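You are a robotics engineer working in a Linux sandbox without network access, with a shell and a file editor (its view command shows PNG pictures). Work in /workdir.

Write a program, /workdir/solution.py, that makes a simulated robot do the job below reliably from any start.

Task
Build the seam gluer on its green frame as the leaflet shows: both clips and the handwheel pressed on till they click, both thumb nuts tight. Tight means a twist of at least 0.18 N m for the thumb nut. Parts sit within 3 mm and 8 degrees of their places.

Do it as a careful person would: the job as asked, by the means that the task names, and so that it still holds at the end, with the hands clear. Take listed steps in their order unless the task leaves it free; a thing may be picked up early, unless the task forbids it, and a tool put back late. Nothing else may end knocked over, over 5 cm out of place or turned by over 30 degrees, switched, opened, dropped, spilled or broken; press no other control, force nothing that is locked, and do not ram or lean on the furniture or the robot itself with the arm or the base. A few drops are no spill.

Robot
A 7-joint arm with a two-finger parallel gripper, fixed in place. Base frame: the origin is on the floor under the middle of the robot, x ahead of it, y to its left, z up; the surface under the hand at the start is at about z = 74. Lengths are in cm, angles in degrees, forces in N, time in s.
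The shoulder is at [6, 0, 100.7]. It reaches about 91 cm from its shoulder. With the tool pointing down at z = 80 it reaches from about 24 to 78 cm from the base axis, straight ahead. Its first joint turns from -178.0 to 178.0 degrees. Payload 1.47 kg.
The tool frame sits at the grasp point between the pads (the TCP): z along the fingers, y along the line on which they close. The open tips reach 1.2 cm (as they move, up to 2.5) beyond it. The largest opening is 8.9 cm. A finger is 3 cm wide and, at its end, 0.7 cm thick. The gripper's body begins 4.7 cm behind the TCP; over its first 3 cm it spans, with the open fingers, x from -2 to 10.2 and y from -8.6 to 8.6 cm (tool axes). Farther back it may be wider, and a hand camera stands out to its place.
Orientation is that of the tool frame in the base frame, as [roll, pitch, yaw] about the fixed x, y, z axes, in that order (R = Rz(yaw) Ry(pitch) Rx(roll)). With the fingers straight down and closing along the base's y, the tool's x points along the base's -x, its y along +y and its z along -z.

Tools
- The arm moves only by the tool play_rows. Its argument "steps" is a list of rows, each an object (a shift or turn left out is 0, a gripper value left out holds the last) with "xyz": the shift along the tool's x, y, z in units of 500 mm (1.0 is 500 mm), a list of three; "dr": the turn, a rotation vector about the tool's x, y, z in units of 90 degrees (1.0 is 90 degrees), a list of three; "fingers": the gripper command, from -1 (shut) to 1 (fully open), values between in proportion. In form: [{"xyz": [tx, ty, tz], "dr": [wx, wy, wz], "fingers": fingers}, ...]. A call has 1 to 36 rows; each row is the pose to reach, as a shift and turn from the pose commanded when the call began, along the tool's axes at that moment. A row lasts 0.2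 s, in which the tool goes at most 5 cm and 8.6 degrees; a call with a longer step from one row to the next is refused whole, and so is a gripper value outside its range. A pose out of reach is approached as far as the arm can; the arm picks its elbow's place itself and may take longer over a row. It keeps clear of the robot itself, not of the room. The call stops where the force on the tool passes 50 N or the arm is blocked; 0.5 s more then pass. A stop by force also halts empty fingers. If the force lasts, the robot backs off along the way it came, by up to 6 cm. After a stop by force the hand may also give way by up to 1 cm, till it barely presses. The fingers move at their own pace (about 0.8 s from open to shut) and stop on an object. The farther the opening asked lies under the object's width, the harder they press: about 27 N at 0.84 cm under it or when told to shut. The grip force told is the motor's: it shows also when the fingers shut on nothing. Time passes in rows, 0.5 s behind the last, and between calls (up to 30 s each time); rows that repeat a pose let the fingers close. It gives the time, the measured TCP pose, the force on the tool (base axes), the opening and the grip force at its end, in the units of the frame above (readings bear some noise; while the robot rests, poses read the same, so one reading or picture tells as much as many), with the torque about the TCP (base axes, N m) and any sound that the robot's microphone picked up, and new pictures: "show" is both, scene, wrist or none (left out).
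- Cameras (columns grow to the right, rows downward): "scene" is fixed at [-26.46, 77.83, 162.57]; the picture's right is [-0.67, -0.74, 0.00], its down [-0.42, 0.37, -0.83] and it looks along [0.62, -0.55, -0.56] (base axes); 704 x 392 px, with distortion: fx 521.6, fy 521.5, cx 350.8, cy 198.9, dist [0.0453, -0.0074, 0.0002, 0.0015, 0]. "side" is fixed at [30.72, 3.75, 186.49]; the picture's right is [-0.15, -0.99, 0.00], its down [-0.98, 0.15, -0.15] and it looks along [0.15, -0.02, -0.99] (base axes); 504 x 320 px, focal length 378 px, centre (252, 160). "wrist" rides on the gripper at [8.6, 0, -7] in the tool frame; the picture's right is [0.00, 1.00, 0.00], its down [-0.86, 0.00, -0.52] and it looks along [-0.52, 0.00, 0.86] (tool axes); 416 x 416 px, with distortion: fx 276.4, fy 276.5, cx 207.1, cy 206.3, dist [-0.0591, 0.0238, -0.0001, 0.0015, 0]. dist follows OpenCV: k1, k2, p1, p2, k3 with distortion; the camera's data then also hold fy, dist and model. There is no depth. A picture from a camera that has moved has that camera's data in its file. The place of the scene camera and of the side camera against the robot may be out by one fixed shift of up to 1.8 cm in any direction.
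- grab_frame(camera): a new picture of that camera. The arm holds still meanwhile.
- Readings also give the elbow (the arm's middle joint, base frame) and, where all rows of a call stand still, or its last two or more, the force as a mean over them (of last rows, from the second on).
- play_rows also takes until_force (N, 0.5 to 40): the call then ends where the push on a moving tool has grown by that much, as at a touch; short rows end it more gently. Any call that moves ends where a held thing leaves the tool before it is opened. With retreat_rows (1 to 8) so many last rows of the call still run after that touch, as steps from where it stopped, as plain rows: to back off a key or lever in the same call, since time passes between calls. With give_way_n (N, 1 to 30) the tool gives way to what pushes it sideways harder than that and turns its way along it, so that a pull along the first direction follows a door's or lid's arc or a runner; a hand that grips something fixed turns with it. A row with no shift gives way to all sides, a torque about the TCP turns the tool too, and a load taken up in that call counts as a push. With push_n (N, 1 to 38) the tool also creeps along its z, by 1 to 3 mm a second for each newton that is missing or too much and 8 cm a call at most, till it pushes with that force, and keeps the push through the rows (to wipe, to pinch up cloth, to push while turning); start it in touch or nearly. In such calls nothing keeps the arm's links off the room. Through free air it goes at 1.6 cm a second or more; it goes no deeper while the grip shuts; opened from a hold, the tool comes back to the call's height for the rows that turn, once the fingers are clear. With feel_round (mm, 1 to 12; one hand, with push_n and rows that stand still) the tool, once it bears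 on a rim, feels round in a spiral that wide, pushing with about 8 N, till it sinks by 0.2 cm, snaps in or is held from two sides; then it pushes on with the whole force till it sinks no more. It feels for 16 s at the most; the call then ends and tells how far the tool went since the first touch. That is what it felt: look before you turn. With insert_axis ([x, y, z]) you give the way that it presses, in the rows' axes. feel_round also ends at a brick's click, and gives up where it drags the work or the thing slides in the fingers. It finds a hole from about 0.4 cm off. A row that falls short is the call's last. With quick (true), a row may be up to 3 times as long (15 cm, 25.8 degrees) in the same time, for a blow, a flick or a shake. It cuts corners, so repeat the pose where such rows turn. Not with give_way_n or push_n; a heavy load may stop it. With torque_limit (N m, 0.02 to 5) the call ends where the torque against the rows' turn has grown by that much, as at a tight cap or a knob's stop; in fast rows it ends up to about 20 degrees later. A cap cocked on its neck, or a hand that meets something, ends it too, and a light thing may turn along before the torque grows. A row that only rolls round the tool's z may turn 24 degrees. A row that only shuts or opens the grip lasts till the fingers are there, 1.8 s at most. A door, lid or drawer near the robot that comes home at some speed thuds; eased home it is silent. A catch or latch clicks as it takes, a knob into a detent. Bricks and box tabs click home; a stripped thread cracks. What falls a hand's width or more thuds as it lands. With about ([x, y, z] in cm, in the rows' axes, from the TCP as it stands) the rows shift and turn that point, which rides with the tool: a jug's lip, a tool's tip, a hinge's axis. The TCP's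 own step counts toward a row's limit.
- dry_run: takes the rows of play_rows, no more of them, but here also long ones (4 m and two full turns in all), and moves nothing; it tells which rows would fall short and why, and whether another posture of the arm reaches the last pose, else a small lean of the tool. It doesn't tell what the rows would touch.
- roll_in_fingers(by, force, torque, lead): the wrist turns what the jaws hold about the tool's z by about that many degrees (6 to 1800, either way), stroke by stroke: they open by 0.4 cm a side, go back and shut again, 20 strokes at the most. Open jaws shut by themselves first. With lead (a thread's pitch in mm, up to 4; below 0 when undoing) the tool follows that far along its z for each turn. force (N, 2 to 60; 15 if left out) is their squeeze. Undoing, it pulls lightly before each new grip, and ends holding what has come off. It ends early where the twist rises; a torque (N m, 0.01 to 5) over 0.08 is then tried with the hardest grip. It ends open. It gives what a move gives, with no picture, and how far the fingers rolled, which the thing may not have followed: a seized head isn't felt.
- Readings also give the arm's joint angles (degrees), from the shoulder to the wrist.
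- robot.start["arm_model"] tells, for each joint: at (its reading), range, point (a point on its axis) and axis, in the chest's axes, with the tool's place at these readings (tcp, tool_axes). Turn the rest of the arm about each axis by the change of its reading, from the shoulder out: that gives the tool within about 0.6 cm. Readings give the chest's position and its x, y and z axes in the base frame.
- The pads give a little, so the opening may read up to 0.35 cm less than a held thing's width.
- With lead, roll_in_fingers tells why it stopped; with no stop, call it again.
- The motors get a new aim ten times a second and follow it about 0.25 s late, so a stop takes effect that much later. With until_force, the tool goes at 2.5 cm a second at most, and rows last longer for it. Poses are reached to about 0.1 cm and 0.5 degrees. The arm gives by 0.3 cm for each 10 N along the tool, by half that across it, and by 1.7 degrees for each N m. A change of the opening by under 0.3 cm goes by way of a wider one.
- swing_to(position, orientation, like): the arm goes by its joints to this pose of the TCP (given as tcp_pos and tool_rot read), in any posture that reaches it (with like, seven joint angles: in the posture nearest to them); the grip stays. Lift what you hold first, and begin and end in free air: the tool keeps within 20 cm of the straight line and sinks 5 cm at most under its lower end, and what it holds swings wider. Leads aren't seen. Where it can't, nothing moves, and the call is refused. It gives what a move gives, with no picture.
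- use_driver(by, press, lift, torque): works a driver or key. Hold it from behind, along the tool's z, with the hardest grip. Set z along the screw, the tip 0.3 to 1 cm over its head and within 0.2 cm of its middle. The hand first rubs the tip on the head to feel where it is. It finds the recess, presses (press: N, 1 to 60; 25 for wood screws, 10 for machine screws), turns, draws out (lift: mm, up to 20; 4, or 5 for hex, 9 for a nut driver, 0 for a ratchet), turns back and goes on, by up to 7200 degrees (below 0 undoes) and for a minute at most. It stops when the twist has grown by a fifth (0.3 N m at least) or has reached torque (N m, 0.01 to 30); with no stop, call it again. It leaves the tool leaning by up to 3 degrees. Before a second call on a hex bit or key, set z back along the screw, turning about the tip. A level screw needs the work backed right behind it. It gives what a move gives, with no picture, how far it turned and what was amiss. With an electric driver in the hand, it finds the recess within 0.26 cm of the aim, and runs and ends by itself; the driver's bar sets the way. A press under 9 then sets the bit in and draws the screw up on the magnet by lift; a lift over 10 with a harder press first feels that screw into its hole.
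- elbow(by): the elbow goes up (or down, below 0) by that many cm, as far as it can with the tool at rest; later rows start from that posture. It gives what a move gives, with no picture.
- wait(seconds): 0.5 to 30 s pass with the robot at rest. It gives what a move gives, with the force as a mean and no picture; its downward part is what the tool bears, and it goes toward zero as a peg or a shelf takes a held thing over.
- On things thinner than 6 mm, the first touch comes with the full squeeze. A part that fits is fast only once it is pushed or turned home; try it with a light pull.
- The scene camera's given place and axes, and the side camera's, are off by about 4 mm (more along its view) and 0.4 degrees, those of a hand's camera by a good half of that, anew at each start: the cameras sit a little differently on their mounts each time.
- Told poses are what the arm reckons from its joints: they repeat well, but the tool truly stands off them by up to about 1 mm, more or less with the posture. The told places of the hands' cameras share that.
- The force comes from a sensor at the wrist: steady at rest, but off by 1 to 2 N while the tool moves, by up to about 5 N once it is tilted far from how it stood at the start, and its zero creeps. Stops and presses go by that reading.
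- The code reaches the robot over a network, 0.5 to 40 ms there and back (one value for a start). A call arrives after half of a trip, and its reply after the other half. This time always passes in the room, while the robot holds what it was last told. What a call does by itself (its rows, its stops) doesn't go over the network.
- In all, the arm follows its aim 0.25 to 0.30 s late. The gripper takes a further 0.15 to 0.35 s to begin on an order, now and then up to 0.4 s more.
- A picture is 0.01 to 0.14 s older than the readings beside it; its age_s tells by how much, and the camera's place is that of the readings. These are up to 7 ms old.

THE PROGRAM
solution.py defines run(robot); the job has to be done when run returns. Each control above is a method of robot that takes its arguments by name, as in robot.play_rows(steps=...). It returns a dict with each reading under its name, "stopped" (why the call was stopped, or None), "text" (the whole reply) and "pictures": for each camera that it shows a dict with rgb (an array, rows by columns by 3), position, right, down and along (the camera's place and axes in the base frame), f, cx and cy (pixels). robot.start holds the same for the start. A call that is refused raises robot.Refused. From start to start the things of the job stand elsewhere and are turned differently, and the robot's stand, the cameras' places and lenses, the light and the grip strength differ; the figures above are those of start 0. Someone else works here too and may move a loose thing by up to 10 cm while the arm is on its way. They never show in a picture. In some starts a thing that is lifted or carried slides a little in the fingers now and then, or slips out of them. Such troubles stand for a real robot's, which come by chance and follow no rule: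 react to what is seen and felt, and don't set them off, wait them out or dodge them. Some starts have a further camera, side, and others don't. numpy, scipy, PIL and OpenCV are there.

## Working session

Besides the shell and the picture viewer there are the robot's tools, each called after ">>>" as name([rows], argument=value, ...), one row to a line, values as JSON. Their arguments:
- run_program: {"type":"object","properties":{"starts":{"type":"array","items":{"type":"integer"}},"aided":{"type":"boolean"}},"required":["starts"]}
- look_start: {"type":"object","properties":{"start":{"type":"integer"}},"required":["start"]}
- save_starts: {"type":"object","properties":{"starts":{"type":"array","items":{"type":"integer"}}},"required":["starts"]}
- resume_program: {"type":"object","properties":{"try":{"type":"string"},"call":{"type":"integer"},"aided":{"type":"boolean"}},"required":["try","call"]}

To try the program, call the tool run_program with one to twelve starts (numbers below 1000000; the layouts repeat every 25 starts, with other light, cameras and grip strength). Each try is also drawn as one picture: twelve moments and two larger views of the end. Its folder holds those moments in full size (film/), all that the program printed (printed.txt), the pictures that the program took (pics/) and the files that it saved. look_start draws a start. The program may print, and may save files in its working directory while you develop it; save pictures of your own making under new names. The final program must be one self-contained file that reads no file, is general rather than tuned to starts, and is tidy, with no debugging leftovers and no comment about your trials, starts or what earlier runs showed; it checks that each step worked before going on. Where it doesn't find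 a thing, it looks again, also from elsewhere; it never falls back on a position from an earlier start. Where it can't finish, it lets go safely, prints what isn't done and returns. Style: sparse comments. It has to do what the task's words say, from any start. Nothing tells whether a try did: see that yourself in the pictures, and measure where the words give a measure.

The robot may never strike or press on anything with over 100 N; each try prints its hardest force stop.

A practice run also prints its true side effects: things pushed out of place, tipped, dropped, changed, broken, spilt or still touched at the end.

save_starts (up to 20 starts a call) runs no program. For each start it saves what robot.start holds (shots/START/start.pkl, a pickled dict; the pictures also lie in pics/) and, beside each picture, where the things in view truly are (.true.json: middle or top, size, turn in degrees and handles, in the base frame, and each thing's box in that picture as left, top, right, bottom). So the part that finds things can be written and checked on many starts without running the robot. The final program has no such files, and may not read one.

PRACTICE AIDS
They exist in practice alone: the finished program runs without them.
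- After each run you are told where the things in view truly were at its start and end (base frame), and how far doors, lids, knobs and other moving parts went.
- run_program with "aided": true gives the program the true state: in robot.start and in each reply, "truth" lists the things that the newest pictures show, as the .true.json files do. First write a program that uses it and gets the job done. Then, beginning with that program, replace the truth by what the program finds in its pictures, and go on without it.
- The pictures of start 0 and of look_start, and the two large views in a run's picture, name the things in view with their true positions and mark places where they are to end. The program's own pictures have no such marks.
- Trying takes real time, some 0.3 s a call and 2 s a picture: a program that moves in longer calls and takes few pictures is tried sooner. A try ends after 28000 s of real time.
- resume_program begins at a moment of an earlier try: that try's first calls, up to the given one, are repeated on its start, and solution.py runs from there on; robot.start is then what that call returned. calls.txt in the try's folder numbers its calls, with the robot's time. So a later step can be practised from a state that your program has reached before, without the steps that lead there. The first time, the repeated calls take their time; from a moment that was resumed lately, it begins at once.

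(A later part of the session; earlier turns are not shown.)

```bash
cd /workdir; cat src/c_fit.py
```

```text
# ---------------------------------------------------------------- pictures and edge matching

class View:
    """A picture with the poses of its camera and of the hand, and the fingers that hide part of it."""

    def __init__(self, picture, camera, hand=None, fingers=None):
        self.rgb = picture["rgb"].astype(np.float32)
        self.h, self.w = self.rgb.shape[:2]
        self.f = np.array([picture["f"], picture.get("fy", picture["f"])], float)
        self.c = np.array([picture["cx"], picture["cy"]], float)
        self.dist = np.array(picture.get("dist", np.zeros(5)), float)
        self.camera, self.hand = camera, hand
        self.screens = [(fingers, hand)] if fingers else []
        r, g, b = self.rgb.transpose(2, 0, 1)
        luma = cv2.GaussianBlur(0.3 * r + 0.55 * g + 0.15 * b, (0, 0), 0.6)
        chroma = cv2.GaussianBlur(np.dstack([r - g, (r + g) / 2 - b]), (0, 0), 0.9)
        self.tones = np.dstack([luma, 0.6 * chroma])
        self.open = np.ones((self.h, self.w), np.uint8)
        for shape, T in self.screens:
            for prism in shape.prisms:
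                corners = self.project(apply(T, list(itertools.product(*zip(prism.low, prism.high)))))
                cv2.fillConvexPoly(self.open, cv2.convexHull(corners.astype(np.int32)), 0)
        log = np.log(cv2.GaussianBlur(self.rgb, (0, 0), 0.8) + 6)
        tint = np.dstack([log.mean(2), log[..., 0] - log[..., 1], log[..., 1] - log[..., 2]])
        dull = (self.open > 0) & (np.abs(tint[..., 1:]).max(2) < 0.25)
        self.tint = tint - np.median(tint[dull if dull.any() else self.open > 0], 0)

    def project(self, P):
        Q = apply(inv(self.camera), P)
        x, y = (Q[..., k] / np.maximum(Q[..., 2], 0.5) for k in (0, 1))
        r2 = np.minimum(x * x + y * y, 1.5)
        k1, k2, p1, p2, k3 = self.dist
        s = 1 + r2 * (k1 + r2 * (k2 + r2 * k3))
        return np.stack([x * s + 2 * p1 * x * y + p2 * (r2 + 2 * x * x),
                         y * s + 2 * p2 * x * y + p1 * (r2 + 2 * y * y)], -1) * self.f + self.c

    def rays(self, uv):
        K = np.array([[self.f[0], 0, self.c[0]], [0, self.f[1], self.c[1]], [0, 0, 1]])
        xy = cv2.undistortPoints(np.asarray(uv, float).reshape(-1, 1, 2), K, self.dist)[:, 0]
        return np.c_[xy, np.ones(len(xy))] @ self.camera[:3, :3].T

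    def on_level(self, uv, z):
        d, eye = self.rays(uv), self.camera[:3, 3]
        return eye + d * ((z - eye[2]) / np.minimum(d[:, 2], -1e-3))[:, None]

    def shows(self, P, others=(), margin=4):
        uv = self.project(P)
        ok = np.all((uv > margin) & (uv < np.array([self.w, self.h]) - 1 - margin), 1)
        for shape, T in (*self.screens, *others):
            if ok.any():
                ok[ok] = ~shape.hides(apply(inv(T), P[ok]), apply(inv(T), self.camera[:3, 3]))
        return ok

    def edges(self, shape, T, others=()):
        """The shape's edge points in sight: their numbers, pixels, and normals in the picture."""
        k, outline = shape.seen_from(apply(inv(T), self.camera[:3, 3]))
        ok = self.shows(apply(T, shape.outside[k]), others)
        k, outline = k[ok], outline[ok]
        uv = self.project(apply(T, shape.P[k]))
        along = unit(self.project(apply(T, shape.P[k] + 0.01 * shape.tangent[k])) - uv)
        return k, uv, np.c_[-along[:, 1], along[:, 0]], outline

    def slopes(self, uv, normal, reach):
        """How steeply the picture changes along each normal, in half pixels up to reach either way."""
        s = np.arange(-reach - 1, reach + 1.1, 0.5)
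        along = np.c_[normal[:, 1], -normal[:, 0]]
        profile = 0
        for t in (-1.2, 0, 1.2):
            at = ((uv + t * along)[:, None] + s[:, None] * normal[:, None]).astype(np.float32)
            profile = profile + cv2.remap(self.tones, at, None, cv2.INTER_CUBIC, borderMode=cv2.BORDER_REPLICATE) / 3
        return s[1:-1], np.linalg.norm(profile[:, 2:] - profile[:, :-2], axis=2)

    def match(self, uv, normal, reach):
        """The offset to the likeliest edge on each normal, and its weight (0 to 1).

        With a long reach, the shift that suits all points best is sought first.
        """
        near = min(reach, 2.5)
        s, g = self.slopes(uv, normal, reach + (near if reach > near else 0))
        clear, centre = g ** 2 / (g ** 2 + 6.0 ** 2), np.zeros((len(uv), 1))
        if reach > near:
            shifts = np.mgrid[-reach:reach + 1, -reach:reach + 1].reshape(2, -1)
            shifts = shifts[:, np.hypot(*shifts) <= reach]
            votes = np.take_along_axis(g ** 2 / (g ** 2 + 10.0 ** 2), np.round(2 * (normal @ shifts - s[0])).astype(int), 1)
            centre = normal @ shifts[:, [np.argmax(votes.mean(0) * (1 - 0.1 * np.hypot(*shifts) / reach))]]
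        peak = (g[:, 1:-1] >= g[:, :-2]) & (g[:, 1:-1] > g[:, 2:])
        weight = clear[:, 1:-1] * peak * np.maximum(1 - ((s[1:-1] - centre) / (near + 0.7)) ** 2, 0) ** 2
        i, j = np.arange(len(uv)), np.argmax(weight, 1)
        a, b, c = g[i, j], g[i, j + 1], g[i, j + 2]
        return s[j + 1] + 0.5 * np.clip(0.5 * (a - c) / np.minimum(a - 2 * b + c, -1e-6), -0.5, 0.5), weight[i, j]

    def pull(self, P, normal, origin):
        """How far each point moves along its normal in the picture as a body shifts and turns about origin."""
        uv = self.project(P)
        g = np.stack([np.sum((self.project(P + 0.01 * e) - uv) * normal, 1) / 0.01 for e in np.eye(3)], 1)
        return np.c_[g, np.cross(P - origin, g)]

    def residuals(self, shape, T, reach, others=()):
        k, uv, normal, outline = self.edges(shape, T, others)
        if len(k) < 6:
            return np.zeros((0, 3)), np.zeros((0, 2)), np.zeros(0), np.zeros(0), np.zeros(0, bool)
        return (apply(T, shape.P[k]), normal, *self.match(uv, normal, reach), outline)


def leeway(across, up, tilt, spin):
    """The motions that a fit may use, each at its usual size."""
    return np.diag([across, across, up, *np.radians([tilt, tilt, spin])])


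def fit(shape, start, views, slack, others=(), reaches=(5, 3, 2, 1.5)):
    """Pulls the shape's edges onto those in the pictures. Gives the pose and the share of edges found."""
    T, d, found, seen = start, np.zeros(slack.shape[1]), 0.0, 0.0
    for reach in reaches:
        H, b, found, seen = np.eye(len(d)), -d, 0.0, 0.0
        for view in views:
            P, normal, offset, weight, outline = view.residuals(shape, T, reach, others)
            J = view.pull(P, normal, T[:3, 3]) @ slack
            H, b = H + J.T @ (J * weight[:, None]), b + J.T @ (offset * weight)
            found, seen = found + weight @ (1 + outline), seen + np.sum(1 + outline)
        d = d + np.linalg.solve(H, b)
        T = nudge(start, slack @ d)
    return T, found / (seen + 10)


def calibrate(shape, start, views, fingers, reaches=(10, 7, 5, 4, 2.5, 2, 1.5, 1.5)):
    """Fits a fixed thing and the camera's seat on the hand together. Gives the pose and the seat's correction."""
    size = np.concatenate([np.diag(leeway(2, 1.5, 0.01, 5)), np.diag(leeway(0.25, 0.25, 0.35, 0.35))]
                          + [np.diag(leeway(0.05, 0.05, 0.06, 0.06))] * len(views))
    d = np.zeros((2 + len(views), 6))
    for reach in reaches:
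        T, H, b = nudge(start, d[0]), np.diag(size ** -2), -d.ravel() * size ** -2
        for i, view in [*enumerate(views), (None, views[0])]:
            view, own = copy.copy(view), [1] if i is None else [1, 2 + i]
            view.camera = view.camera @ nudge(np.eye(4), d[own].sum(0))
            view.screens = [] if i is None else view.screens
            P, normal, offset, weight, _ = view.residuals(*((fingers, view.hand) if i is None else (shape, T)), reach)
            J = np.zeros((len(P),) + d.shape)
            J[:, 0] = 0 if i is None else view.pull(P, normal, T[:3, 3])
            J[:, own] = -(view.pull(P, normal, view.camera[:3, 3]) @ np.kron(np.eye(2), view.camera[:3, :3]))[:, None]
            J = J.reshape(len(P), d.size)
            H, b = H + J.T @ (J * weight[:, None]), b + J.T @ (offset * weight)
        d += np.linalg.solve(H, b).reshape(d.shape)
    return nudge(start, d[0]), nudge(np.eye(4), d[1])


def likeness(tint, colour):
    """How well tints (brightness, red over green, green over blue, all against the table's) suit a colour."""
    miss = np.maximum(np.maximum(colour[0::2] - tint, tint - colour[1::2]), 0) / np.float32([0.15, 0.07, 0.09])
    return np.exp(-0.5 * np.sum(miss ** 2, -1))


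def colour_fit(kind, T, views, others=()):
    """How well the thing's own colour ends at its outline in the pictures (0 to 1)."""
    marks = [0.0]
    for view in views:
        _, uv, normal, outline = view.edges(kind.shape, T, others)
        if outline.any():
            at = np.float32([uv[outline] + s * normal[outline] for s in (2, -2)])
            a, b = likeness(cv2.remap(view.tint, at, None, cv2.INTER_LINEAR), kind.colour)
            marks += list(np.maximum(a, b) if kind.grey else abs(a - b))
    return min(1.0, 1.8 * np.mean(marks))


class Flat:
    """A square of one picture, laid out on level planes, in which outlines are searched for."""
    CELL, WAYS = 0.25, 12

    def __init__(self, view, centre, radius):
        self.view, self.levels = view, {}
        steps = np.arange(-int(radius / self.CELL), int(radius / self.CELL) + 1) * self.CELL
        self.xy = np.stack(np.meshgrid(centre[0] + steps, centre[1] + steps, indexing="ij"), -1)
        blur = 0.3 * self.CELL * view.f[0] / np.linalg.norm(view.camera[:3, 3] - centre)
        self.tint = cv2.GaussianBlur(view.tint, (0, 0), blur)

    def level(self, z):
        """The tints at this height, and for each direction how clear an edge runs that way."""
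        z = round(z * 2.5) / 2.5
        if z not in self.levels:
            uv = self.view.project(np.dstack([self.xy, np.full(self.xy.shape[:2], z)])).astype(np.float32)
            tint = cv2.remap(self.tint, uv, None, cv2.INTER_LINEAR, borderMode=cv2.BORDER_REPLICATE)
            seen = cv2.erode(cv2.remap(self.view.open, uv, None, cv2.INTER_NEAREST), np.ones((3, 3), np.uint8))
            gy, gx = (cv2.Sobel(tint, -1, *d) / 4 for d in ((1, 0), (0, 1)))
            c, s, n = (np.sum(a, 2) for a in (gx * gx - gy * gy, 2 * gx * gy, gx * gx + gy * gy))
            c, s = c * seen / (n + 0.1 ** 2), s * seen / (n + 0.1 ** 2)
            ways = np.float32(2 * np.pi * np.arange(self.WAYS) / self.WAYS)
            edges = [cv2.GaussianBlur(np.maximum(-c * np.cos(a) - s * np.sin(a), 0) ** 2, (3, 3), 0.7) for a in ways]
            self.levels[z] = np.where(seen[..., None], tint, np.float32(9)), edges
        return self.levels[z]

    def gather(self, maps, P, window):
        total, (i0, i1, j0, j1) = 0, window
        for plane, (i, j) in zip(maps, np.round(P[:, :2] / self.CELL).astype(int)):
            total = total + plane[i0 + i:i1 + i, j0 + j:j1 + j]
        return total / len(P)

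    def spots(self, kind, rest, count):
        """The likeliest poses of a thing that lies like rest, turned about the vertical."""
        P, tangent, skin, halo = kind.plan(rest)
        radius = np.linalg.norm(P[:, :2], axis=1).max()
        pad = int(np.linalg.norm(halo[:, :2], axis=1).max() / self.CELL) + 2
        like = likeness(self.level(np.median(skin[:, 2]))[0], kind.colour).astype(np.float32)
        hopeful = cv2.blur(like, (pad, pad))[pad:-pad, pad:-pad] > 0.08
        if not hopeful.any():
            return []
        (i0, j0), (i1, j1) = np.argwhere(hopeful).min(0) + pad, np.argwhere(hopeful).max(0) + pad + 1
        planes = [self.level(z)[1] for z in P[:, 2]]
        span = kind.span(rest)
        yaws = np.linspace(0, span, int(np.radians(span) * radius / 0.45) + 1, endpoint=False)
        best, which = np.zeros((i1 - i0, j1 - j0), np.float32), np.zeros((i1 - i0, j1 - j0))
        for yaw in yaws:
            ways = np.round((np.degrees(np.arctan2(tangent[:, 1], tangent[:, 0])) + yaw) / 180 * self.WAYS).astype(int)
            Z = turn(EZ, yaw)
            score = self.gather([p[w % self.WAYS] for p, w in zip(planes, ways)], apply(Z, P), (i0, i1, j0, j1))
            inner, outer = (self.gather([like] * len(Q), apply(Z, Q), (i0, i1, j0, j1)) for Q in (skin, halo))
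            score *= inner if kind.grey else np.maximum(inner - outer, 0)
            which[score > best] = yaw
            best = np.maximum(best, score)
        peaks = np.argwhere((best == ndimage.maximum_filter(best, 7)) & (best > 0.04))
        peaks = sorted(peaks, key=lambda p: -best[p[0], p[1]])[:count]
        return [(best[i, j], shift(*self.xy[i0 + i, j0 + j]) @ turn(EZ, which[i, j]) @ rest) for i, j in peaks]
```

```bash
cd /workdir; cat src/d_parts.py src/e_hand.py src/f_scene.py
```

```text
# ---------------------------------------------------------------- the kit

def slider(height, top, bottom):
    def outline(w):
        return ([(-w, 0)] + (arc(0, 0, 0.53, 180, 0, 7) if bottom else []) + [(w, 0), (w, height)]
                + (arc(0, height, 0.53, 0, -180, 7) if top else []) + [(-w, height)])
    return Shape([Prism(1, -0.96, -0.675, outline(1.6)), Prism(1, -0.675, 0.675, outline(1.06)),
                  Prism(1, 0.675, 0.96, outline(1.6))], 0.15)


def slab(x, y, height, bore, holes):
    return Shape([Prism(2, 0, height, rect(-x, x, -y, y), *(circle(u, v, bore) for u, v in holes))], 0.2)


def rounded(x, y, r):
    return [p for k, (u, v) in enumerate(((1, 1), (-1, 1), (-1, -1), (1, -1)))
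            for p in arc(u * (x - r), v * (y - r), r, 90 * k, 90 * k + 90, 4)]


def roller(radius, tail):
    return Shape(spindle((0.45, -tail, -6.35), (0.73, -6.35, -5), (radius, -5, 5), (0.73, 5, 6.35), (0.45, 6.35, 8.6)))


def frame_shape():
    prisms = [box(-9.8, 8.2, -9, 9, 0, 0.93)]
    upright = [(-2.2, 0.93), (3.99, 0.93), (3.99, 7.57), (3.85, 7.57), (3.29, 6.97), (3.29, 6.16), (2.2, 6.16),
               (2.2, 11.65), (1.1, 11.65), (1.1, 3.93), (-1.1, 3.93), (-1.1, 11.65), (-2.2, 11.65)]
    for s in (1, -1):
        prisms += [Prism(1, s * 6.83, s * 8.01, upright),
                   box(-7.88, -3.55, s * 3.7, s * 5.12, 0.93, 7.35), box(5.0, 7.41, s * 3.7, s * 5.12, 0.93, 6.9),
                   Prism(1, -3, 3, rect(min(s * 3.1, s * 3.5), max(s * 3.1, s * 3.5), 0.93, 1.45)),
                   box(-2, 2, s * 5.9, s * 6.3, 0.93, 1.45)]
        prisms += [Prism(2, z0, z1, circle(x, s * y, r, 12)) for x, y, r, z0, z1 in (
            (1.66, 7.42, 0.26, 11.65, 12.5), (-1.66, 7.42, 0.26, 11.65, 12.5), (-6.92, 4.4, 0.28, 7.35, 10.55),
            (-4.12, 4.4, 0.25, 7.35, 9.35), (6.23, 4.4, 0.25, 6.9, 8.12))]
    return Shape(prisms, 0.3, lambda P: (abs(P[:, 2] - 11.45) < 0.35) & (abs(P[:, 1]) > 6))


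class Kind:
    """A sort of thing. twins are the turns that leave it the same; colour bounds its tint."""

    def __init__(self, name, shape, colour, twins="z", count=1):
        self.name, self.shape, self.colour, self.count = name, shape, np.float32(colour), count
        self.middle = (shape.low + shape.high) / 2
        self.round = "xyz".index(twins[1]) if twins.startswith("o") else None
        axes = ["xyz".index(a) for a in twins if self.round is None]
        self.twins = [np.eye(4)] + [pose(self.middle) @ turn(np.eye(3)[a], 180) @ pose(-self.middle) for a in axes]
        self.lookalikes = [np.eye(4)]
        self.grey = colour is METAL
        self.plans = {}

    def lying(self, R, level):
        """The pose with this turn that rests on the level."""
        return shift(z=level - apply(R, self.shape.wire)[:, 2].min()) @ R

    def span(self, rest):
        """The turn about the vertical after which it looks the same."""
        if self.round is not None:
            return 0 if abs(rest[2, self.round]) > 0.9 else 360
        return 180 if any((rest @ S @ inv(rest))[2, 2] > 0.9 for S in self.twins[1:]) else 360

    def plan(self, rest):
        """Seen from above: points and directions of its lower edges, points on it and points around it."""
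        key = rest.round(2).tobytes()
        if key not in self.plans:
            eye = apply(inv(rest), [0, 0, 1e4])
            k = self.shape.seen_from(eye)[0]
            P, tangent = apply(rest, self.shape.P[k]), self.shape.tangent[k] @ rest[:3, :3].T
            k = np.flatnonzero((abs(tangent[:, 2]) < 0.8) & (P[:, 2] < P[:, 2].min() + 4))
            k = k[np.linspace(0, len(k) - 1, 56).astype(int)]
            skin = self.shape.skin[~self.shape.hides(self.shape.skin + 0.2 * unit(eye), eye)]
            skin, wire = apply(rest, skin[np.linspace(0, len(skin) - 1, 20).astype(int)]), apply(rest, self.shape.wire)
            ways = np.c_[circle(0, 0, 1), np.zeros(16)]
            halo = wire[np.argmax(wire @ ways.T, 0)] + ways * (0.6 + 0.25 * np.ptp(P[k, 2]))
            self.plans[key] = P[k], tangent[k], skin, halo
        return self.plans[key]


GREEN = (-1.3, 0.1, -0.8, -0.2, -0.05, 0.35)
WOOD = (-0.9, 0.3, 0.15, 0.42, 0.15, 0.45)
METAL = (-0.5, 0.9, -0.08, 0.08, -0.14, 0.14)
BRASS = (-0.9, 0.4, 0.1, 0.36, 0.42, 0.95)
BLACK = (-2.0, -0.35, -0.07, 0.07, -0.16, 0.05)

FRAME = Kind("frame", frame_shape(), GREEN, "")
RACK = Kind("rack", Shape([box(-9.25, 9.25, -8, 8, 0, 0.45), box(-9.25, 9.25, 7, 8, 0.45, 2.9),
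                           box(-9.25, 9.25, -8, -7, 0.45, 2.9)], 0.3), WOOD)
REST = Kind("plate rest", Shape([box(-7.5, 7.5, 2, 3, 0, 1.4), box(-7.5, 7.5, -3, -2, 0, 1.4),
                                 box(-1.2, 1.2, -2, 2, 0, 0.6)], 0.3), WOOD)
PAN = Kind("paste pan", Shape([Prism(2, 3.45, 3.6, rounded(2.9, 5.7, 0.63), rounded(2.7, 5.5, 0.43)),
                               Prism(2, 0.2, 3.45, rounded(2.75, 5.55, 0.6), rounded(2.6, 5.4, 0.45)),
                               Prism(2, 0, 0.2, rounded(2.75, 5.55, 0.6))], 0.25), METAL)
LOW = Kind("low bronze bearing", slider(1.8, True, False), (-1.2, 0.4, 0.08, 0.36, 0.32, 0.95), "z", 2)
TALL = Kind("tall white bearing", slider(3.8, True, True), (0.12, 1.2, -0.05, 0.1, -0.08, 0.12), "xyz", 2)
BLOCK = Kind("black pressure block", slider(2.08, False, True), BLACK, "z", 2)
STEEL = Kind("steel paste roller", roller(2.2, 10.8), METAL, "oy")
RUBBER = Kind("red rubber roller", roller(1.6, 8.6), (-0.8, 0.2, 0.55, 1.2, -0.1, 0.25), "oy")
ROD = Kind("brass metering rod", Shape(spindle((0.38, -8.25, -5), (0.54, -6.7, -6.3), (0.6, -5, 5), (0.38, 5, 8.25),
                                               (0.54, 6.3, 6.7), (0.78, 8.25, 10.4))), BRASS, "oy")
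CLIP = Kind("orange clip", slab(2.4, 0.9, 1.4, 0.28, [(1.66, 0), (-1.66, 0)]), (-0.8, 0.3, 0.45, 0.8, 0.3, 0.8), "z", 2)
WHEEL = Kind("handwheel", Shape([Prism(1, -0.9, 0.9, circle(0, 0, 2.09, 24), circle(0, 0, 0.5)),
                                 Prism(1, -1.12, -0.9, circle(0, 0, 1.25, 24))]), BLACK, "oy")
PLATE = Kind("yellow delivery plate", slab(1.9, 5.6, 0.8, 0.34, [(0, 4.4), (0, -4.4)]),
             (-0.3, 0.6, -0.02, 0.24, 0.42, 1.05), "xyz")
FEED = Kind("feed table", slab(2.9, 5.6, 0.6, 0.355, [(u, v) for u in (1.4, -1.4) for v in (4.4, -4.4)]), METAL, "xyz")
GUIDE = Kind("blue side guide", slab(2.7, 0.8, 1.2, 0.35, [(1.4, 0), (-1.4, 0)]),
             (-0.8, 0.4, -0.6, -0.2, -0.6, -0.2), "xyz", 2)
NUT = Kind("thumb nut", Shape([Prism(2, 0, 0.4, circle(0, 0, 0.7), circle(0, 0, 0.28)),
                               Prism(2, 0.4, 1.42, circle(0, 0, 1.28, 24), circle(0, 0, 0.28))], 0.15), BRASS, "oz", 2)
FRAME.lookalikes = [pose(FRAME.middle) @ turn(EZ, a) @ pose(-FRAME.middle) for a in (0, 90, 180, 270)]
for _kind in (STEEL, ROD, WHEEL):
    _kind.lookalikes.append(turn(EZ, 180))
PARTS = (PAN, LOW, STEEL, ROD, TALL, RUBBER, BLOCK, CLIP, WHEEL, PLATE, FEED, GUIDE, NUT)


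# ---------------------------------------------------------------- the hand

def fingertip(width):
    """How far the tips reach beyond the TCP at this opening."""
    return np.sqrt(5.5 ** 2 - (width / 2 - 0.9) ** 2) - 2.99


def hand_boxes(width):
    """The hand's room as low and high corners in tool axes; the first four are the fingers."""
    h, tip = width / 2, fingertip(width)
    sided = [(1.55, 0.72, tip - 1.0, tip), (1.55, 1.45, tip - 4.0, tip - 1.0),
             (1.7, 2.3, tip - 4.8, tip - 4.0), (2.0, 4.2, -9.0, tip - 4.8)]
    boxes = [((-x, min(s * h, s * (h + t)), z0), (x, max(s * h, s * (h + t)), z1)) for x, t, z0, z1 in sided for s in (1, -1)]
    return np.array(boxes + [((-2.0, -4.2, -7.7), (2.0, 4.2, -4.57)), ((-3.8, -5.2, -17.0), (3.8, 5.2, -7.7)),
                             ((-4.8, -4.8, -30.0), (4.8, 4.8, -17.0)), ((6.7, -1.8, -10.2), (11.0, 1.8, -5.7)),
                             ((3.0, -0.8, -13.5), (8.0, 0.8, -8.5))])


@functools.lru_cache(32)
def finger_screen(width):
    """What of the hand can hide things from its camera."""
    h, tip = width / 2, fingertip(width)
    return Shape([box(-x, x, s * (h + t0), s * (h + t1), z0, z1) for s in (1, -1) for x, t0, t1, z0, z1 in (
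        (1.62, 0.03, 0.8, tip - 4.2, tip + 0.05), (1.1, 0.8, 1.45, tip - 4.2, tip - 1.2), (1.8, 0, 2.0, -6, tip - 3.7),
        (1.8, 2.0, 4.0, -6, tip - 5))], 9)


def finger_shape(width):
    h, tip = width / 2, fingertip(width)
    return Shape([box(-1.42, 1.58, s * h, s * (h + 0.68), tip - 4.2, tip - 0.22) for s in (1, -1)], 0.15,
                 lambda P: (P[:, 2] < tip - 3.5) | ((abs(P[:, 1]) > h + 0.6) & (P[:, 2] < tip - 1.2)))


# ---------------------------------------------------------------- what lies where

class Thing:
    def __init__(self, kind, T, score=1.0):
        self.kind, self.T, self.score = kind, T, score

    @property
    def middle(self):
        return apply(self.T, self.kind.middle)


class Scene:
    """The things found so far, and the walls and boards around them."""

    def __init__(self, table):
        self.table = table
        self.things, self.borders = [], []
        self.frame = None

    def solids(self, *but):
        return [(t.kind.shape, t.T) for t in self.things if t not in but] + self.borders

    def near(self, point, radius, *but):
        """The solids that come within radius of the point."""
        local = [(s, T, apply(inv(T), point)) for s, T in self.solids(*but)]
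        return [(s, T) for s, T, p in local if np.linalg.norm(p - np.clip(p, s.low, s.high)) < radius]

    def usual_rests(self, kind):
        lifts = {PLATE: (0, 0.7, 1.4), FEED: (0, 0.7, 1.4), STEEL: (1.2,), RUBBER: (1.8,), ROD: (2.6,), WHEEL: (0.3,)}
        return [kind.lying(np.eye(4), self.table + lift) for lift in lifts.get(kind, (0,))]

    def settle(self, kind, T, views, *but):
        """The thing fitted to the pictures from about this pose."""
        slack = leeway(0.5, 0.8, 10, 8) if kind in (PLATE, FEED) else leeway(0.5, 0.3 if kind.round == 1 else 0.03, 0.2, 8)
        views = [v for v in views if v.shows(apply(T, [kind.middle]), margin=-20).any()] or views
        others = self.near(apply(T, kind.middle), 12, *but)
        T, share = fit(kind.shape, T, views, slack, others)
        return Thing(kind, T, share * colour_fit(kind, T, views, others))

    def search(self, kind, flats, rests, *but, tries=6):
        """The places where the pictures may show such a thing, best first."""
        seeds, solids = [], self.solids(*but)
        for flat, rest in itertools.product(flats, rests):
            for score, T in flat.spots(kind, rest, 10):
                middle = apply(T, [kind.middle])
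                if flat.view.shows(middle + [0, 0, 0.3], solids).all() and not self.taken(kind, middle[0], *but):
                    seeds.append((score, T))
        tried, found = [], []
        for _, T in sorted(seeds, key=lambda seed: -seed[0]):
            if len(tried) < tries and all(gap(T, U) > 0.9 or angle(T, U) > 30 for U in tried):
                tried.append(T)
                starts = [T @ S for S in kind.lookalikes]
                found.append(max((self.settle(kind, U, [f.view for f in flats], *but) for U in starts), key=lambda t: t.score))
        return sorted(found, key=lambda t: -t.score)

    def taken(self, kind, point, *but):
        """Whether the point lies in a part that is known already."""
        for thing in self.things:
            p, shape = apply(inv(thing.T), point), thing.kind.shape
            if thing not in but and thing.kind in PARTS and np.all((p > shape.low - 0.3) & (p < shape.high + 0.3)):
                if thing.kind not in (PAN, STEEL) or kind.grey:
                    return True
        return False

    def find_borders(self, flats):
        """Long straight edges at table level round the frame: walls beside it, leaning boards behind it."""
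        self.borders = []
        depth, side = np.arange(11, 62, 0.25), np.arange(-70, 70, 0.5)
        for yaw, back in ((0, 15), (90, 0), (-90, 0)):
            T = self.frame.T @ turn(EZ, yaw)
            P = apply(T, np.dstack([*np.meshgrid(depth, side, indexing="ij"), np.zeros((len(depth), len(side)))]))
            edge, seen = np.zeros(P.shape[:2], np.float32), np.zeros(P.shape[:2], np.float32)
            for flat in flats:
                tint, edges = flat.level(self.table)
                at = np.float32((P[..., :2] - flat.xy[0, 0]) / flat.CELL)[..., ::-1].copy()
                way = int(round(heading(T[:3, 1]) / 180 * flat.WAYS)) % flat.WAYS
                edge += cv2.remap(ndimage.maximum_filter(edges[way], 3), at, None, cv2.INTER_LINEAR)
                seen += cv2.remap(np.float32(tint[..., 0] < 8), at, None, cv2.INTER_NEAREST)
            lined = ndimage.uniform_filter1d(edge / np.maximum(seen, 1), 9, axis=1) > 0.22
            busy = np.zeros(len(side), bool)
            inside = np.vstack([apply(inv(T) @ t.T, t.kind.shape.wire) for t in self.things])
            for i, d in enumerate(depth):
                for (run,) in ndimage.find_objects(ndimage.label(lined[i])[0]):
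                    a, b = side[run][[0, -1]]
                    beyond = inside[:, 0] > d - 1.5
                    if b - a < 16 or busy[run].mean() > 0.3 or (beyond & ((inside[:, 1] > a) & (inside[:, 1] < b) | (back == 0))).any():
                        continue
                    a = a - 40 if back == 0 or not seen[i, max(run.start - 5, 0)] else a
                    b = b + 40 if back == 0 or not seen[i, min(run.stop + 4, len(side) - 1)] else b
                    busy |= (side > a) & (side < b)
                    outline = [(d, 0), (d + back, 27), (d + 20, 27), (d + 20, 0)]
                    self.borders.append((Shape([Prism(1, a, b, outline)], 9), T))
```

```bash
cd /workdir; cat dev/truth.py dev/t3.py dev/t4.py dev/t6.py dev/survey.py dev/gfit.py dev/mont.py dev/mosaic.py
```

```text
from gfit import *
import time
for f in ('d_parts','e_hand','f_scene'): exec(open(f'/workdir/src/{f}.py').read())
def data(s): return pickle.load(open(f'/workdir/data/s{s}.pkl','rb'))
def toolpose(p): return pose(p['tcp'],Rotation.from_euler('xyz',p['rot'],degrees=True).as_matrix())
def views(s,cal=False):
    P,st,_=data(s); m0=inv(reading_pose(st))@told(st['pictures']['wrist']); M=pickle.load(open(f'/workdir/data/c{s}.pkl','rb'))[1] if cal else np.eye(4)
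    return [View(p,told(p)@M,told(p)@inv(m0),finger_screen(round(p['w'],1))) for p in P]
def truepose(k,o):
    yaw=o['yaw']+(90 if k not in (STEEL,RUBBER,ROD,NUT) else 0)
    return pose(o['centre'])@turn(EZ,yaw)@pose(-k.middle)
def truths(s):
    t=data(s)[2]; t=t['things'] if isinstance(t,dict) else t
    return [(k,truepose(k,o),o) for o in t for k in PARTS if k.name==o['name']]
from truth import *
for s in map(int,sys.argv[1:]):
    t0=time.time(); V=views(s)[:8]; F=[Flat(v,v.on_level([[207,170]],74)[0],42) for v in V]; tr=truths(s); line=[]
    S=Scene(74.)
    for k in (FRAME,RUBBER,RACK,'b',STEEL,ROD,PAN,PLATE,FEED,REST,CLIP,GUIDE,NUT,TALL,WHEEL,BLOCK,LOW):
        if k=='b':
            S.find_borders(F); line.append(str([(round(heading(T[:3,0])),sh.low[:2].round(1).tolist(),round(sh.high[1],1)) for sh,T in S.borders]).replace('np.float64','')); continue
        found=S.search(k,F,S.usual_rests(k),tries=3 if k is FRAME else 6); keep=[]
        for t in found:
            if all(np.linalg.norm(t.middle-u.middle)>2 for u in keep): keep.append(t)
        S.things+=keep[:k.count]
        if k is FRAME: S.frame=keep[0]
        out=[]
        for i,t in enumerate(keep[:k.count+1]):
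            e=[np.linalg.norm(t.middle-o['centre']) for kk,U,o in tr if kk is k]
            out.append(('|' if i==k.count else '')+(f"{t.score:.2f}" if (e and min(e)<.4) or i==k.count else f"({t.T[0,3]:.0f},{t.T[1,3]:.0f}){t.score:.2f}"))
        miss=[o['centre'] for kk,U,o in tr if kk is k and min([9]+[np.linalg.norm(t.middle-o['centre']) for t in keep[:k.count]])>.4]
        line.append(f"{[n for n,v in globals().items() if v is k and n.isupper() and len(n)>1][0]} "+' '.join(out)+(f' MISS{miss}' if miss else ''))
    print('start',s,f'{time.time()-t0:.0f}s','; '.join(line),flush=True)
from truth import *
out={}
for s in map(int,sys.argv[1:]):
    V=views(s); F=[Flat(v,v.on_level([[207,170]],74)[0],42) for v in V[:8]]; S=Scene(74.)
    fr=S.search(FRAME,F,S.usual_rests(FRAME),tries=3)[0]; t0=time.time()
    use=[v for v in V if v.shows(apply(fr.T,[FRAME.middle]),margin=30).all()]
    T,M=calibrate(FRAME.shape,fr.T,use,finger_shape(8.88)); red=[o['centre'] for k,U,o in truths(s) if k is RUBBER][0]
    for v in V: v.camera=v.camera@M
    print(s,len(use),(T[:3,3]-[round(red[0]-56.9),round(red[1]+25.2),0]).round(2),round(heading(T[:3,0]),2),'mount',M[:3,3].round(2),np.degrees(rotvec(M)).round(2),'share',round(fit(FRAME.shape,T,use,leeway(.01,.01,.01,.01),reaches=(1.5,))[1],2),f'{time.time()-t0:.1f}s',flush=True)
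    pickle.dump((T,M),open(f'../data/c{s}.pkl','wb'))
from truth import *
L=[]
for s in (0,1,4,8,9,10):
    V=views(s,True)[:8]; flats=[Flat(v,v.on_level([[207,170]],74)[0],42) for v in V]; Tf=pickle.load(open(f'../data/c{s}.pkl','rb'))[0]
    depth, side = np.arange(11, 62, 0.25), np.arange(-70, 70, 0.25); row=[]
    for yaw in (0,-90):
        T=Tf@turn(EZ,yaw); P = apply(T, np.dstack([*np.meshgrid(depth, side, indexing="ij"), np.zeros((len(depth), len(side)))]))
        edge, seen = np.zeros(P.shape[:2], np.float32), np.zeros(P.shape[:2], np.float32)
        for flat in flats:
            tint, edges = flat.level(74.)
            at = np.float32((P[..., :2] - flat.xy[0, 0]) / flat.CELL)[..., ::-1].copy()
            way = int(round(heading(T[:3, 1]) / 180 * flat.WAYS)) % flat.WAYS
            edge += cv2.remap(ndimage.maximum_filter(edges[way], 3), at, None, cv2.INTER_LINEAR)
            seen += cv2.remap(np.float32(tint[..., 0] < 8), at, None, cv2.INTER_NEAREST)
        im=cv2.applyColorMap((255*np.clip(edge/np.maximum(seen,1),0,1)).astype(np.uint8),cv2.COLORMAP_JET); im[seen==0]=0; row.append(im[::-1,::-1])
    L.append(np.vstack(row))
mont(L,3,'../out/m.png')

import pickle
DOWN = pose(R=np.diag([1.0, -1.0, -1.0]))
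def tool(p, yaw, lean=0.0): return pose(p) @ turn(EZ, yaw) @ turn(EY, -lean) @ DOWN
def split(T):
    z = T[:3, 2]; axis = np.cross(-EZ, z); tilt = unit(axis) * np.arctan2(np.linalg.norm(axis), -z[2])
    az = heading(T[:3, 3] - [6, 0, 0])
    return np.r_[T[:3, 3], tilt, az + wrap(heading(Rotation.from_rotvec(-tilt).apply(T[:3, 0])) - az)]
def join(c): return pose(c[:3], Rotation.from_rotvec(c[3:6]).as_matrix()) @ turn(EZ, c[6]) @ DOWN
class A:
    def __init__(s, r): s.r = r; s.T = reading_pose(r.start); s.out = []
    def go(s, B):
        a, b = split(s.T), split(B); n = int(max(gap(s.T, B) / 4.5, (abs(a[6] - b[6]) + np.degrees(np.linalg.norm(a[3:6] - b[3:6]))) / 8)) + 1
        P = [join(a + (b - a) * (k + 1) / n) for k in range(n)]
        for i in range(0, n, 36):
            rows = [dict(xyz=((inv(s.T) @ Q)[:3, 3] / 50).tolist(), dr=(rotvec(inv(s.T) @ Q) / np.pi * 2).tolist()) for Q in P[i:i + 36]]
            s.last = s.r.play_rows(steps=rows); s.T = P[i:i + 36][-1]
            if s.last['stopped'] or 'out of reach' in s.last['text']: print(s.last['text']); s.T = reading_pose(s.last); break
    def look(s, T, name):
        s.go(T); r = s.r.grab_frame(camera='wrist'); p = dict(r['pictures']['wrist'])
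        p.update(name=name, tcp=s.last['tcp_pos'], rot=s.last['tool_rot'], truth=r.get('truth'), q=s.last['joint angles'], w=s.last['gripper_width']); s.out.append(p); return p
def run(robot):
    a = A(robot)
    a.T = reading_pose(robot.swing_to(position=[50, 0, 108], orientation=[180, 0, 0], like=[0, 0, 0, 97, 0, 88, 0]))
    G = []
    for r, z, lean, azs in ((45, 102, 0, (-27, -2, 22, 46)), (60, 98.5, 31, (46, 22, -2, -27))):
        for az in azs:
            p = a.look(tool((6 + r * np.cos(np.radians(az)), r * np.sin(np.radians(az)), z), az, lean), f'S{r}_{az}')
            if az == -2 and r == 60:
                v = View(p, pose(p['position'], np.array([p['right'], p['down'], p['along']]).T))
                c = v.rgb + 8; m = (c[..., 1] > 1.35 * c[..., 0]) & (c[..., 1] > 1.05 * c[..., 2])
                m = cv2.morphologyEx(m.astype(np.uint8), cv2.MORPH_OPEN, np.ones((5, 5)))
                G = np.median(v.on_level(np.argwhere(m)[:, ::-1], 75), 0)
    print(G)
    for yaw, lean, d, z in ((-90, 0, 9, 94), (-45, 20, 0, 93), (0, 0, 9, 94), (45, -15, 12, 97), (90, 0, 9, 94), (0, 25, -2, 94)):
        a.look(tool((G[0] + d * np.cos(np.radians(yaw)), G[1] + d * np.sin(np.radians(yaw)), z), yaw, lean), f'F{yaw}_{lean}')
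    pickle.dump((a.out, {k: v for k, v in robot.start.items() if k != 'truth'}, robot.start.get('truth')), open('shots.pkl', 'wb'))
import sys; sys.path.insert(0,'/workdir/dev')
for f in ('a_base','b_shapes','c_fit'): exec(open(f'/workdir/src/{f}.py').read())
import pickle
from mont import mont
np.set_printoptions(precision=3,suppress=True,linewidth=170)
def told(p):
    R=np.array([p['right'],p['down'],p['along']],float).T; U,_,V=np.linalg.svd(R)
    return pose(p['position'],U@V)
def load(run): return {s['name']:s for s in pickle.load(open(f'/workdir/runs/{run}/shots.pkl','rb'))}
def draw(v,items,scale=3,crop=None,gamma=0.7):
    im=cv2.resize((255*(v.rgb[:,:,::-1]/255)**gamma).astype(np.uint8),None,fx=scale,fy=scale,interpolation=cv2.INTER_CUBIC)
    U=[]
    for sh,T in items:
        k,uv,n,o=v.edges(sh,T); U.append(uv)
        for u in uv: cv2.circle(im,tuple(np.round(((u+.5)*scale-.5)*8).astype(int).tolist()),7,(255,0,255),-1,cv2.LINE_AA,3)
    if crop:
        U=np.vstack(U); c=((U.min(0)+U.max(0))/2*scale).astype(int) if len(U) else np.array([600,600]); h=crop*scale//2
        im=cv2.copyMakeBorder(im,h,h,h,h,0)[c[1]:c[1]+2*h,c[0]:c[0]+2*h]
    return im[::-1,::-1].copy()
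def geofit(build,par,free,T0,pics,mount=np.zeros(6),fit_mount=False,dof=(0,1,5),reaches=(5,4,3,3,2,2,1.5,1.5,1.5),pv=0.05,screens=None):
    """joint fit of shape parameters, pose, hand-eye, per-view offsets"""
    par=dict(par); T=T0.copy(); V=[View(p,told(p)) for p in pics]; base=[told(p) for p in pics]
    dv=np.zeros((len(V),6)); mount=mount.copy()
    def cam(i,m,d): return nudge(base[i]@nudge(np.eye(4),m),d)
    for reach in reaches:
        sh=build(par); dP=[]
        for n in free:
            for e in (1e-6,-1e-6,1e-7):
                s2=build({**par,n:par[n]+e})
                if len(s2.P)==len(sh.P) and np.abs(s2.P-sh.P).max()<1e-4: break
            else:
                j=cKDTree(s2.P).query(sh.P)[1]; d=(s2.P[j]-sh.P)/e; d[np.abs(d).max(1)>20]=0; dP.append(d); continue
            dP.append((s2.P-sh.P)/e)
        nf=len(free); N=nf+12+6*len(V); H=np.zeros((N,N)); b=np.zeros(N); res=[]
        for i,v in enumerate(V):
            v.camera=cam(i,mount,dv[i])
            if screens: v.screens=screens(pics[i],v)
            k,uv,n,o=v.edges(sh,T)
            if len(k)<5: continue
            r,w=v.match(uv,n,reach); w=w*np.maximum(1-(r/(reach+.3))**2,0)**2
            J=np.zeros((len(k),N)); e=1e-4; P=sh.P[k]
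            col=lambda Q:np.sum((v.project(Q)-uv)*n,1)/e
            for a in range(nf): J[:,a]=col(apply(T,P+e*dP[a][k]))
            for a in range(6):
                d=np.eye(6)[a]*e
                J[:,nf+a]=col(apply(nudge(T,d),P))
                v.camera=cam(i,mount+d,dv[i]); J[:,nf+6+a]=col(apply(T,P))
                v.camera=cam(i,mount,dv[i]+d); J[:,nf+12+6*i+a]=col(apply(T,P))
                v.camera=cam(i,mount,dv[i])
            H+=J.T@(J*w[:,None]); b+=J.T@(r*w); res.append(np.c_[r,w])
        sig=np.r_[[.3]*nf,[3 if a in dof else 1e-6 for a in range(6)],([.3]*3+[.006]*3) if fit_mount else [1e-7]*6,([pv]*3+[pv/50]*3)*len(V)]
        cur=np.r_[np.zeros(nf+6),mount*fit_mount,dv.ravel()]
        x=np.linalg.solve(H+np.diag(1/sig**2),b-cur/sig**2)
        for a,n in enumerate(free): par[n]+=x[a]
        T=nudge(T,x[nf:nf+6]); mount+=x[nf+6:nf+12]; dv+=x[nf+12:].reshape(-1,6)
    res=np.vstack(res); print('rms',np.sqrt(np.sum(res[:,0]**2*res[:,1])/res[:,1].sum()),'w',res[:,1].mean())
    print({k:round(float(v),3) for k,v in par.items()}); print('T',T[:3,3],np.degrees(rotvec(T)),'mount',mount[:3],np.degrees(mount[3:]),'dv',dv.std(0))
    for i,v in enumerate(V): v.camera=cam(i,mount,dv[i])
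    return par,T,mount,V,build(par)
import sys, cv2, numpy as np
def mont(files, cols, out, scale=1.0):
    ims=[cv2.imread(f) if isinstance(f,str) else f for f in files]
    ims=[cv2.resize(i,None,fx=scale,fy=scale,interpolation=cv2.INTER_CUBIC) if scale!=1 else i for i in ims]
    h=max(i.shape[0] for i in ims); w=max(i.shape[1] for i in ims)
    rows=(len(ims)+cols-1)//cols
    M=np.zeros((rows*h,cols*w,3),np.uint8)
    for k,i in enumerate(ims):
        r,c=divmod(k,cols); M[r*h:r*h+i.shape[0],c*w:c*w+i.shape[1]]=i
    cv2.imwrite(out,M)
if __name__=='__main__':
    mont(sys.argv[4:],int(sys.argv[1]),sys.argv[3],float(sys.argv[2]))
from gfit import *
X,Y=np.meshgrid(np.arange(102,20,-.2),np.arange(72,-60,-.2),indexing='ij'); P=np.dstack([X,Y,0*X+74])
L=[]
for s in map(int,sys.argv[1:]):
    pics,_,_=pickle.load(open(f'../data/s{s}.pkl','rb')); best=np.zeros(X.shape); M=np.zeros(X.shape+(3,),np.uint8)
    for p in pics[:8]:
        v=View(p,told(p)); uv=v.project(P).astype(np.float32); im=cv2.remap(p['rgb'],uv,None,cv2.INTER_LINEAR)
        ok=(uv>2).all(2)&(uv<413).all(2)&~((uv[...,1]>245)&(abs(uv[...,0]-207)>90))
        w=ok/np.linalg.norm(P-v.camera[:3,3],axis=2); M[w>best]=im[w>best]; best=np.maximum(best,w)
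    L.append(M[:,:,::-1].copy())
mont(L,3,'../out/m.png',0.9)
```

View /workdir/start0/pics/000_scene.png

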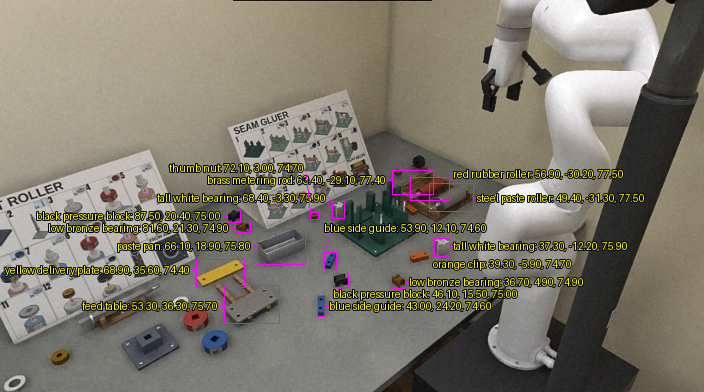

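View /workdir/start0/pics/000_side.png

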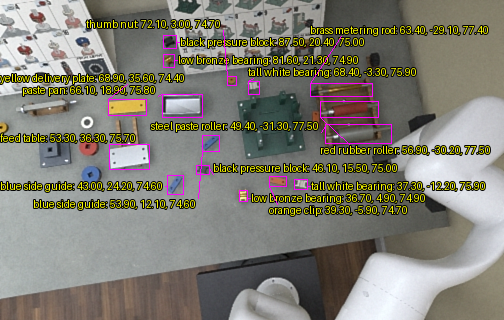

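```bash
cd /workdir/dev; export OMP_NUM_THREADS=1; python mosaic.py 0 1 2 3 4 5; cp ../out/m.png ../out/m1.png; python mosaic.py 6 7 8 9 10 11; cp ../out/m.png ../out/m2.png
```

```text
(no output)
```

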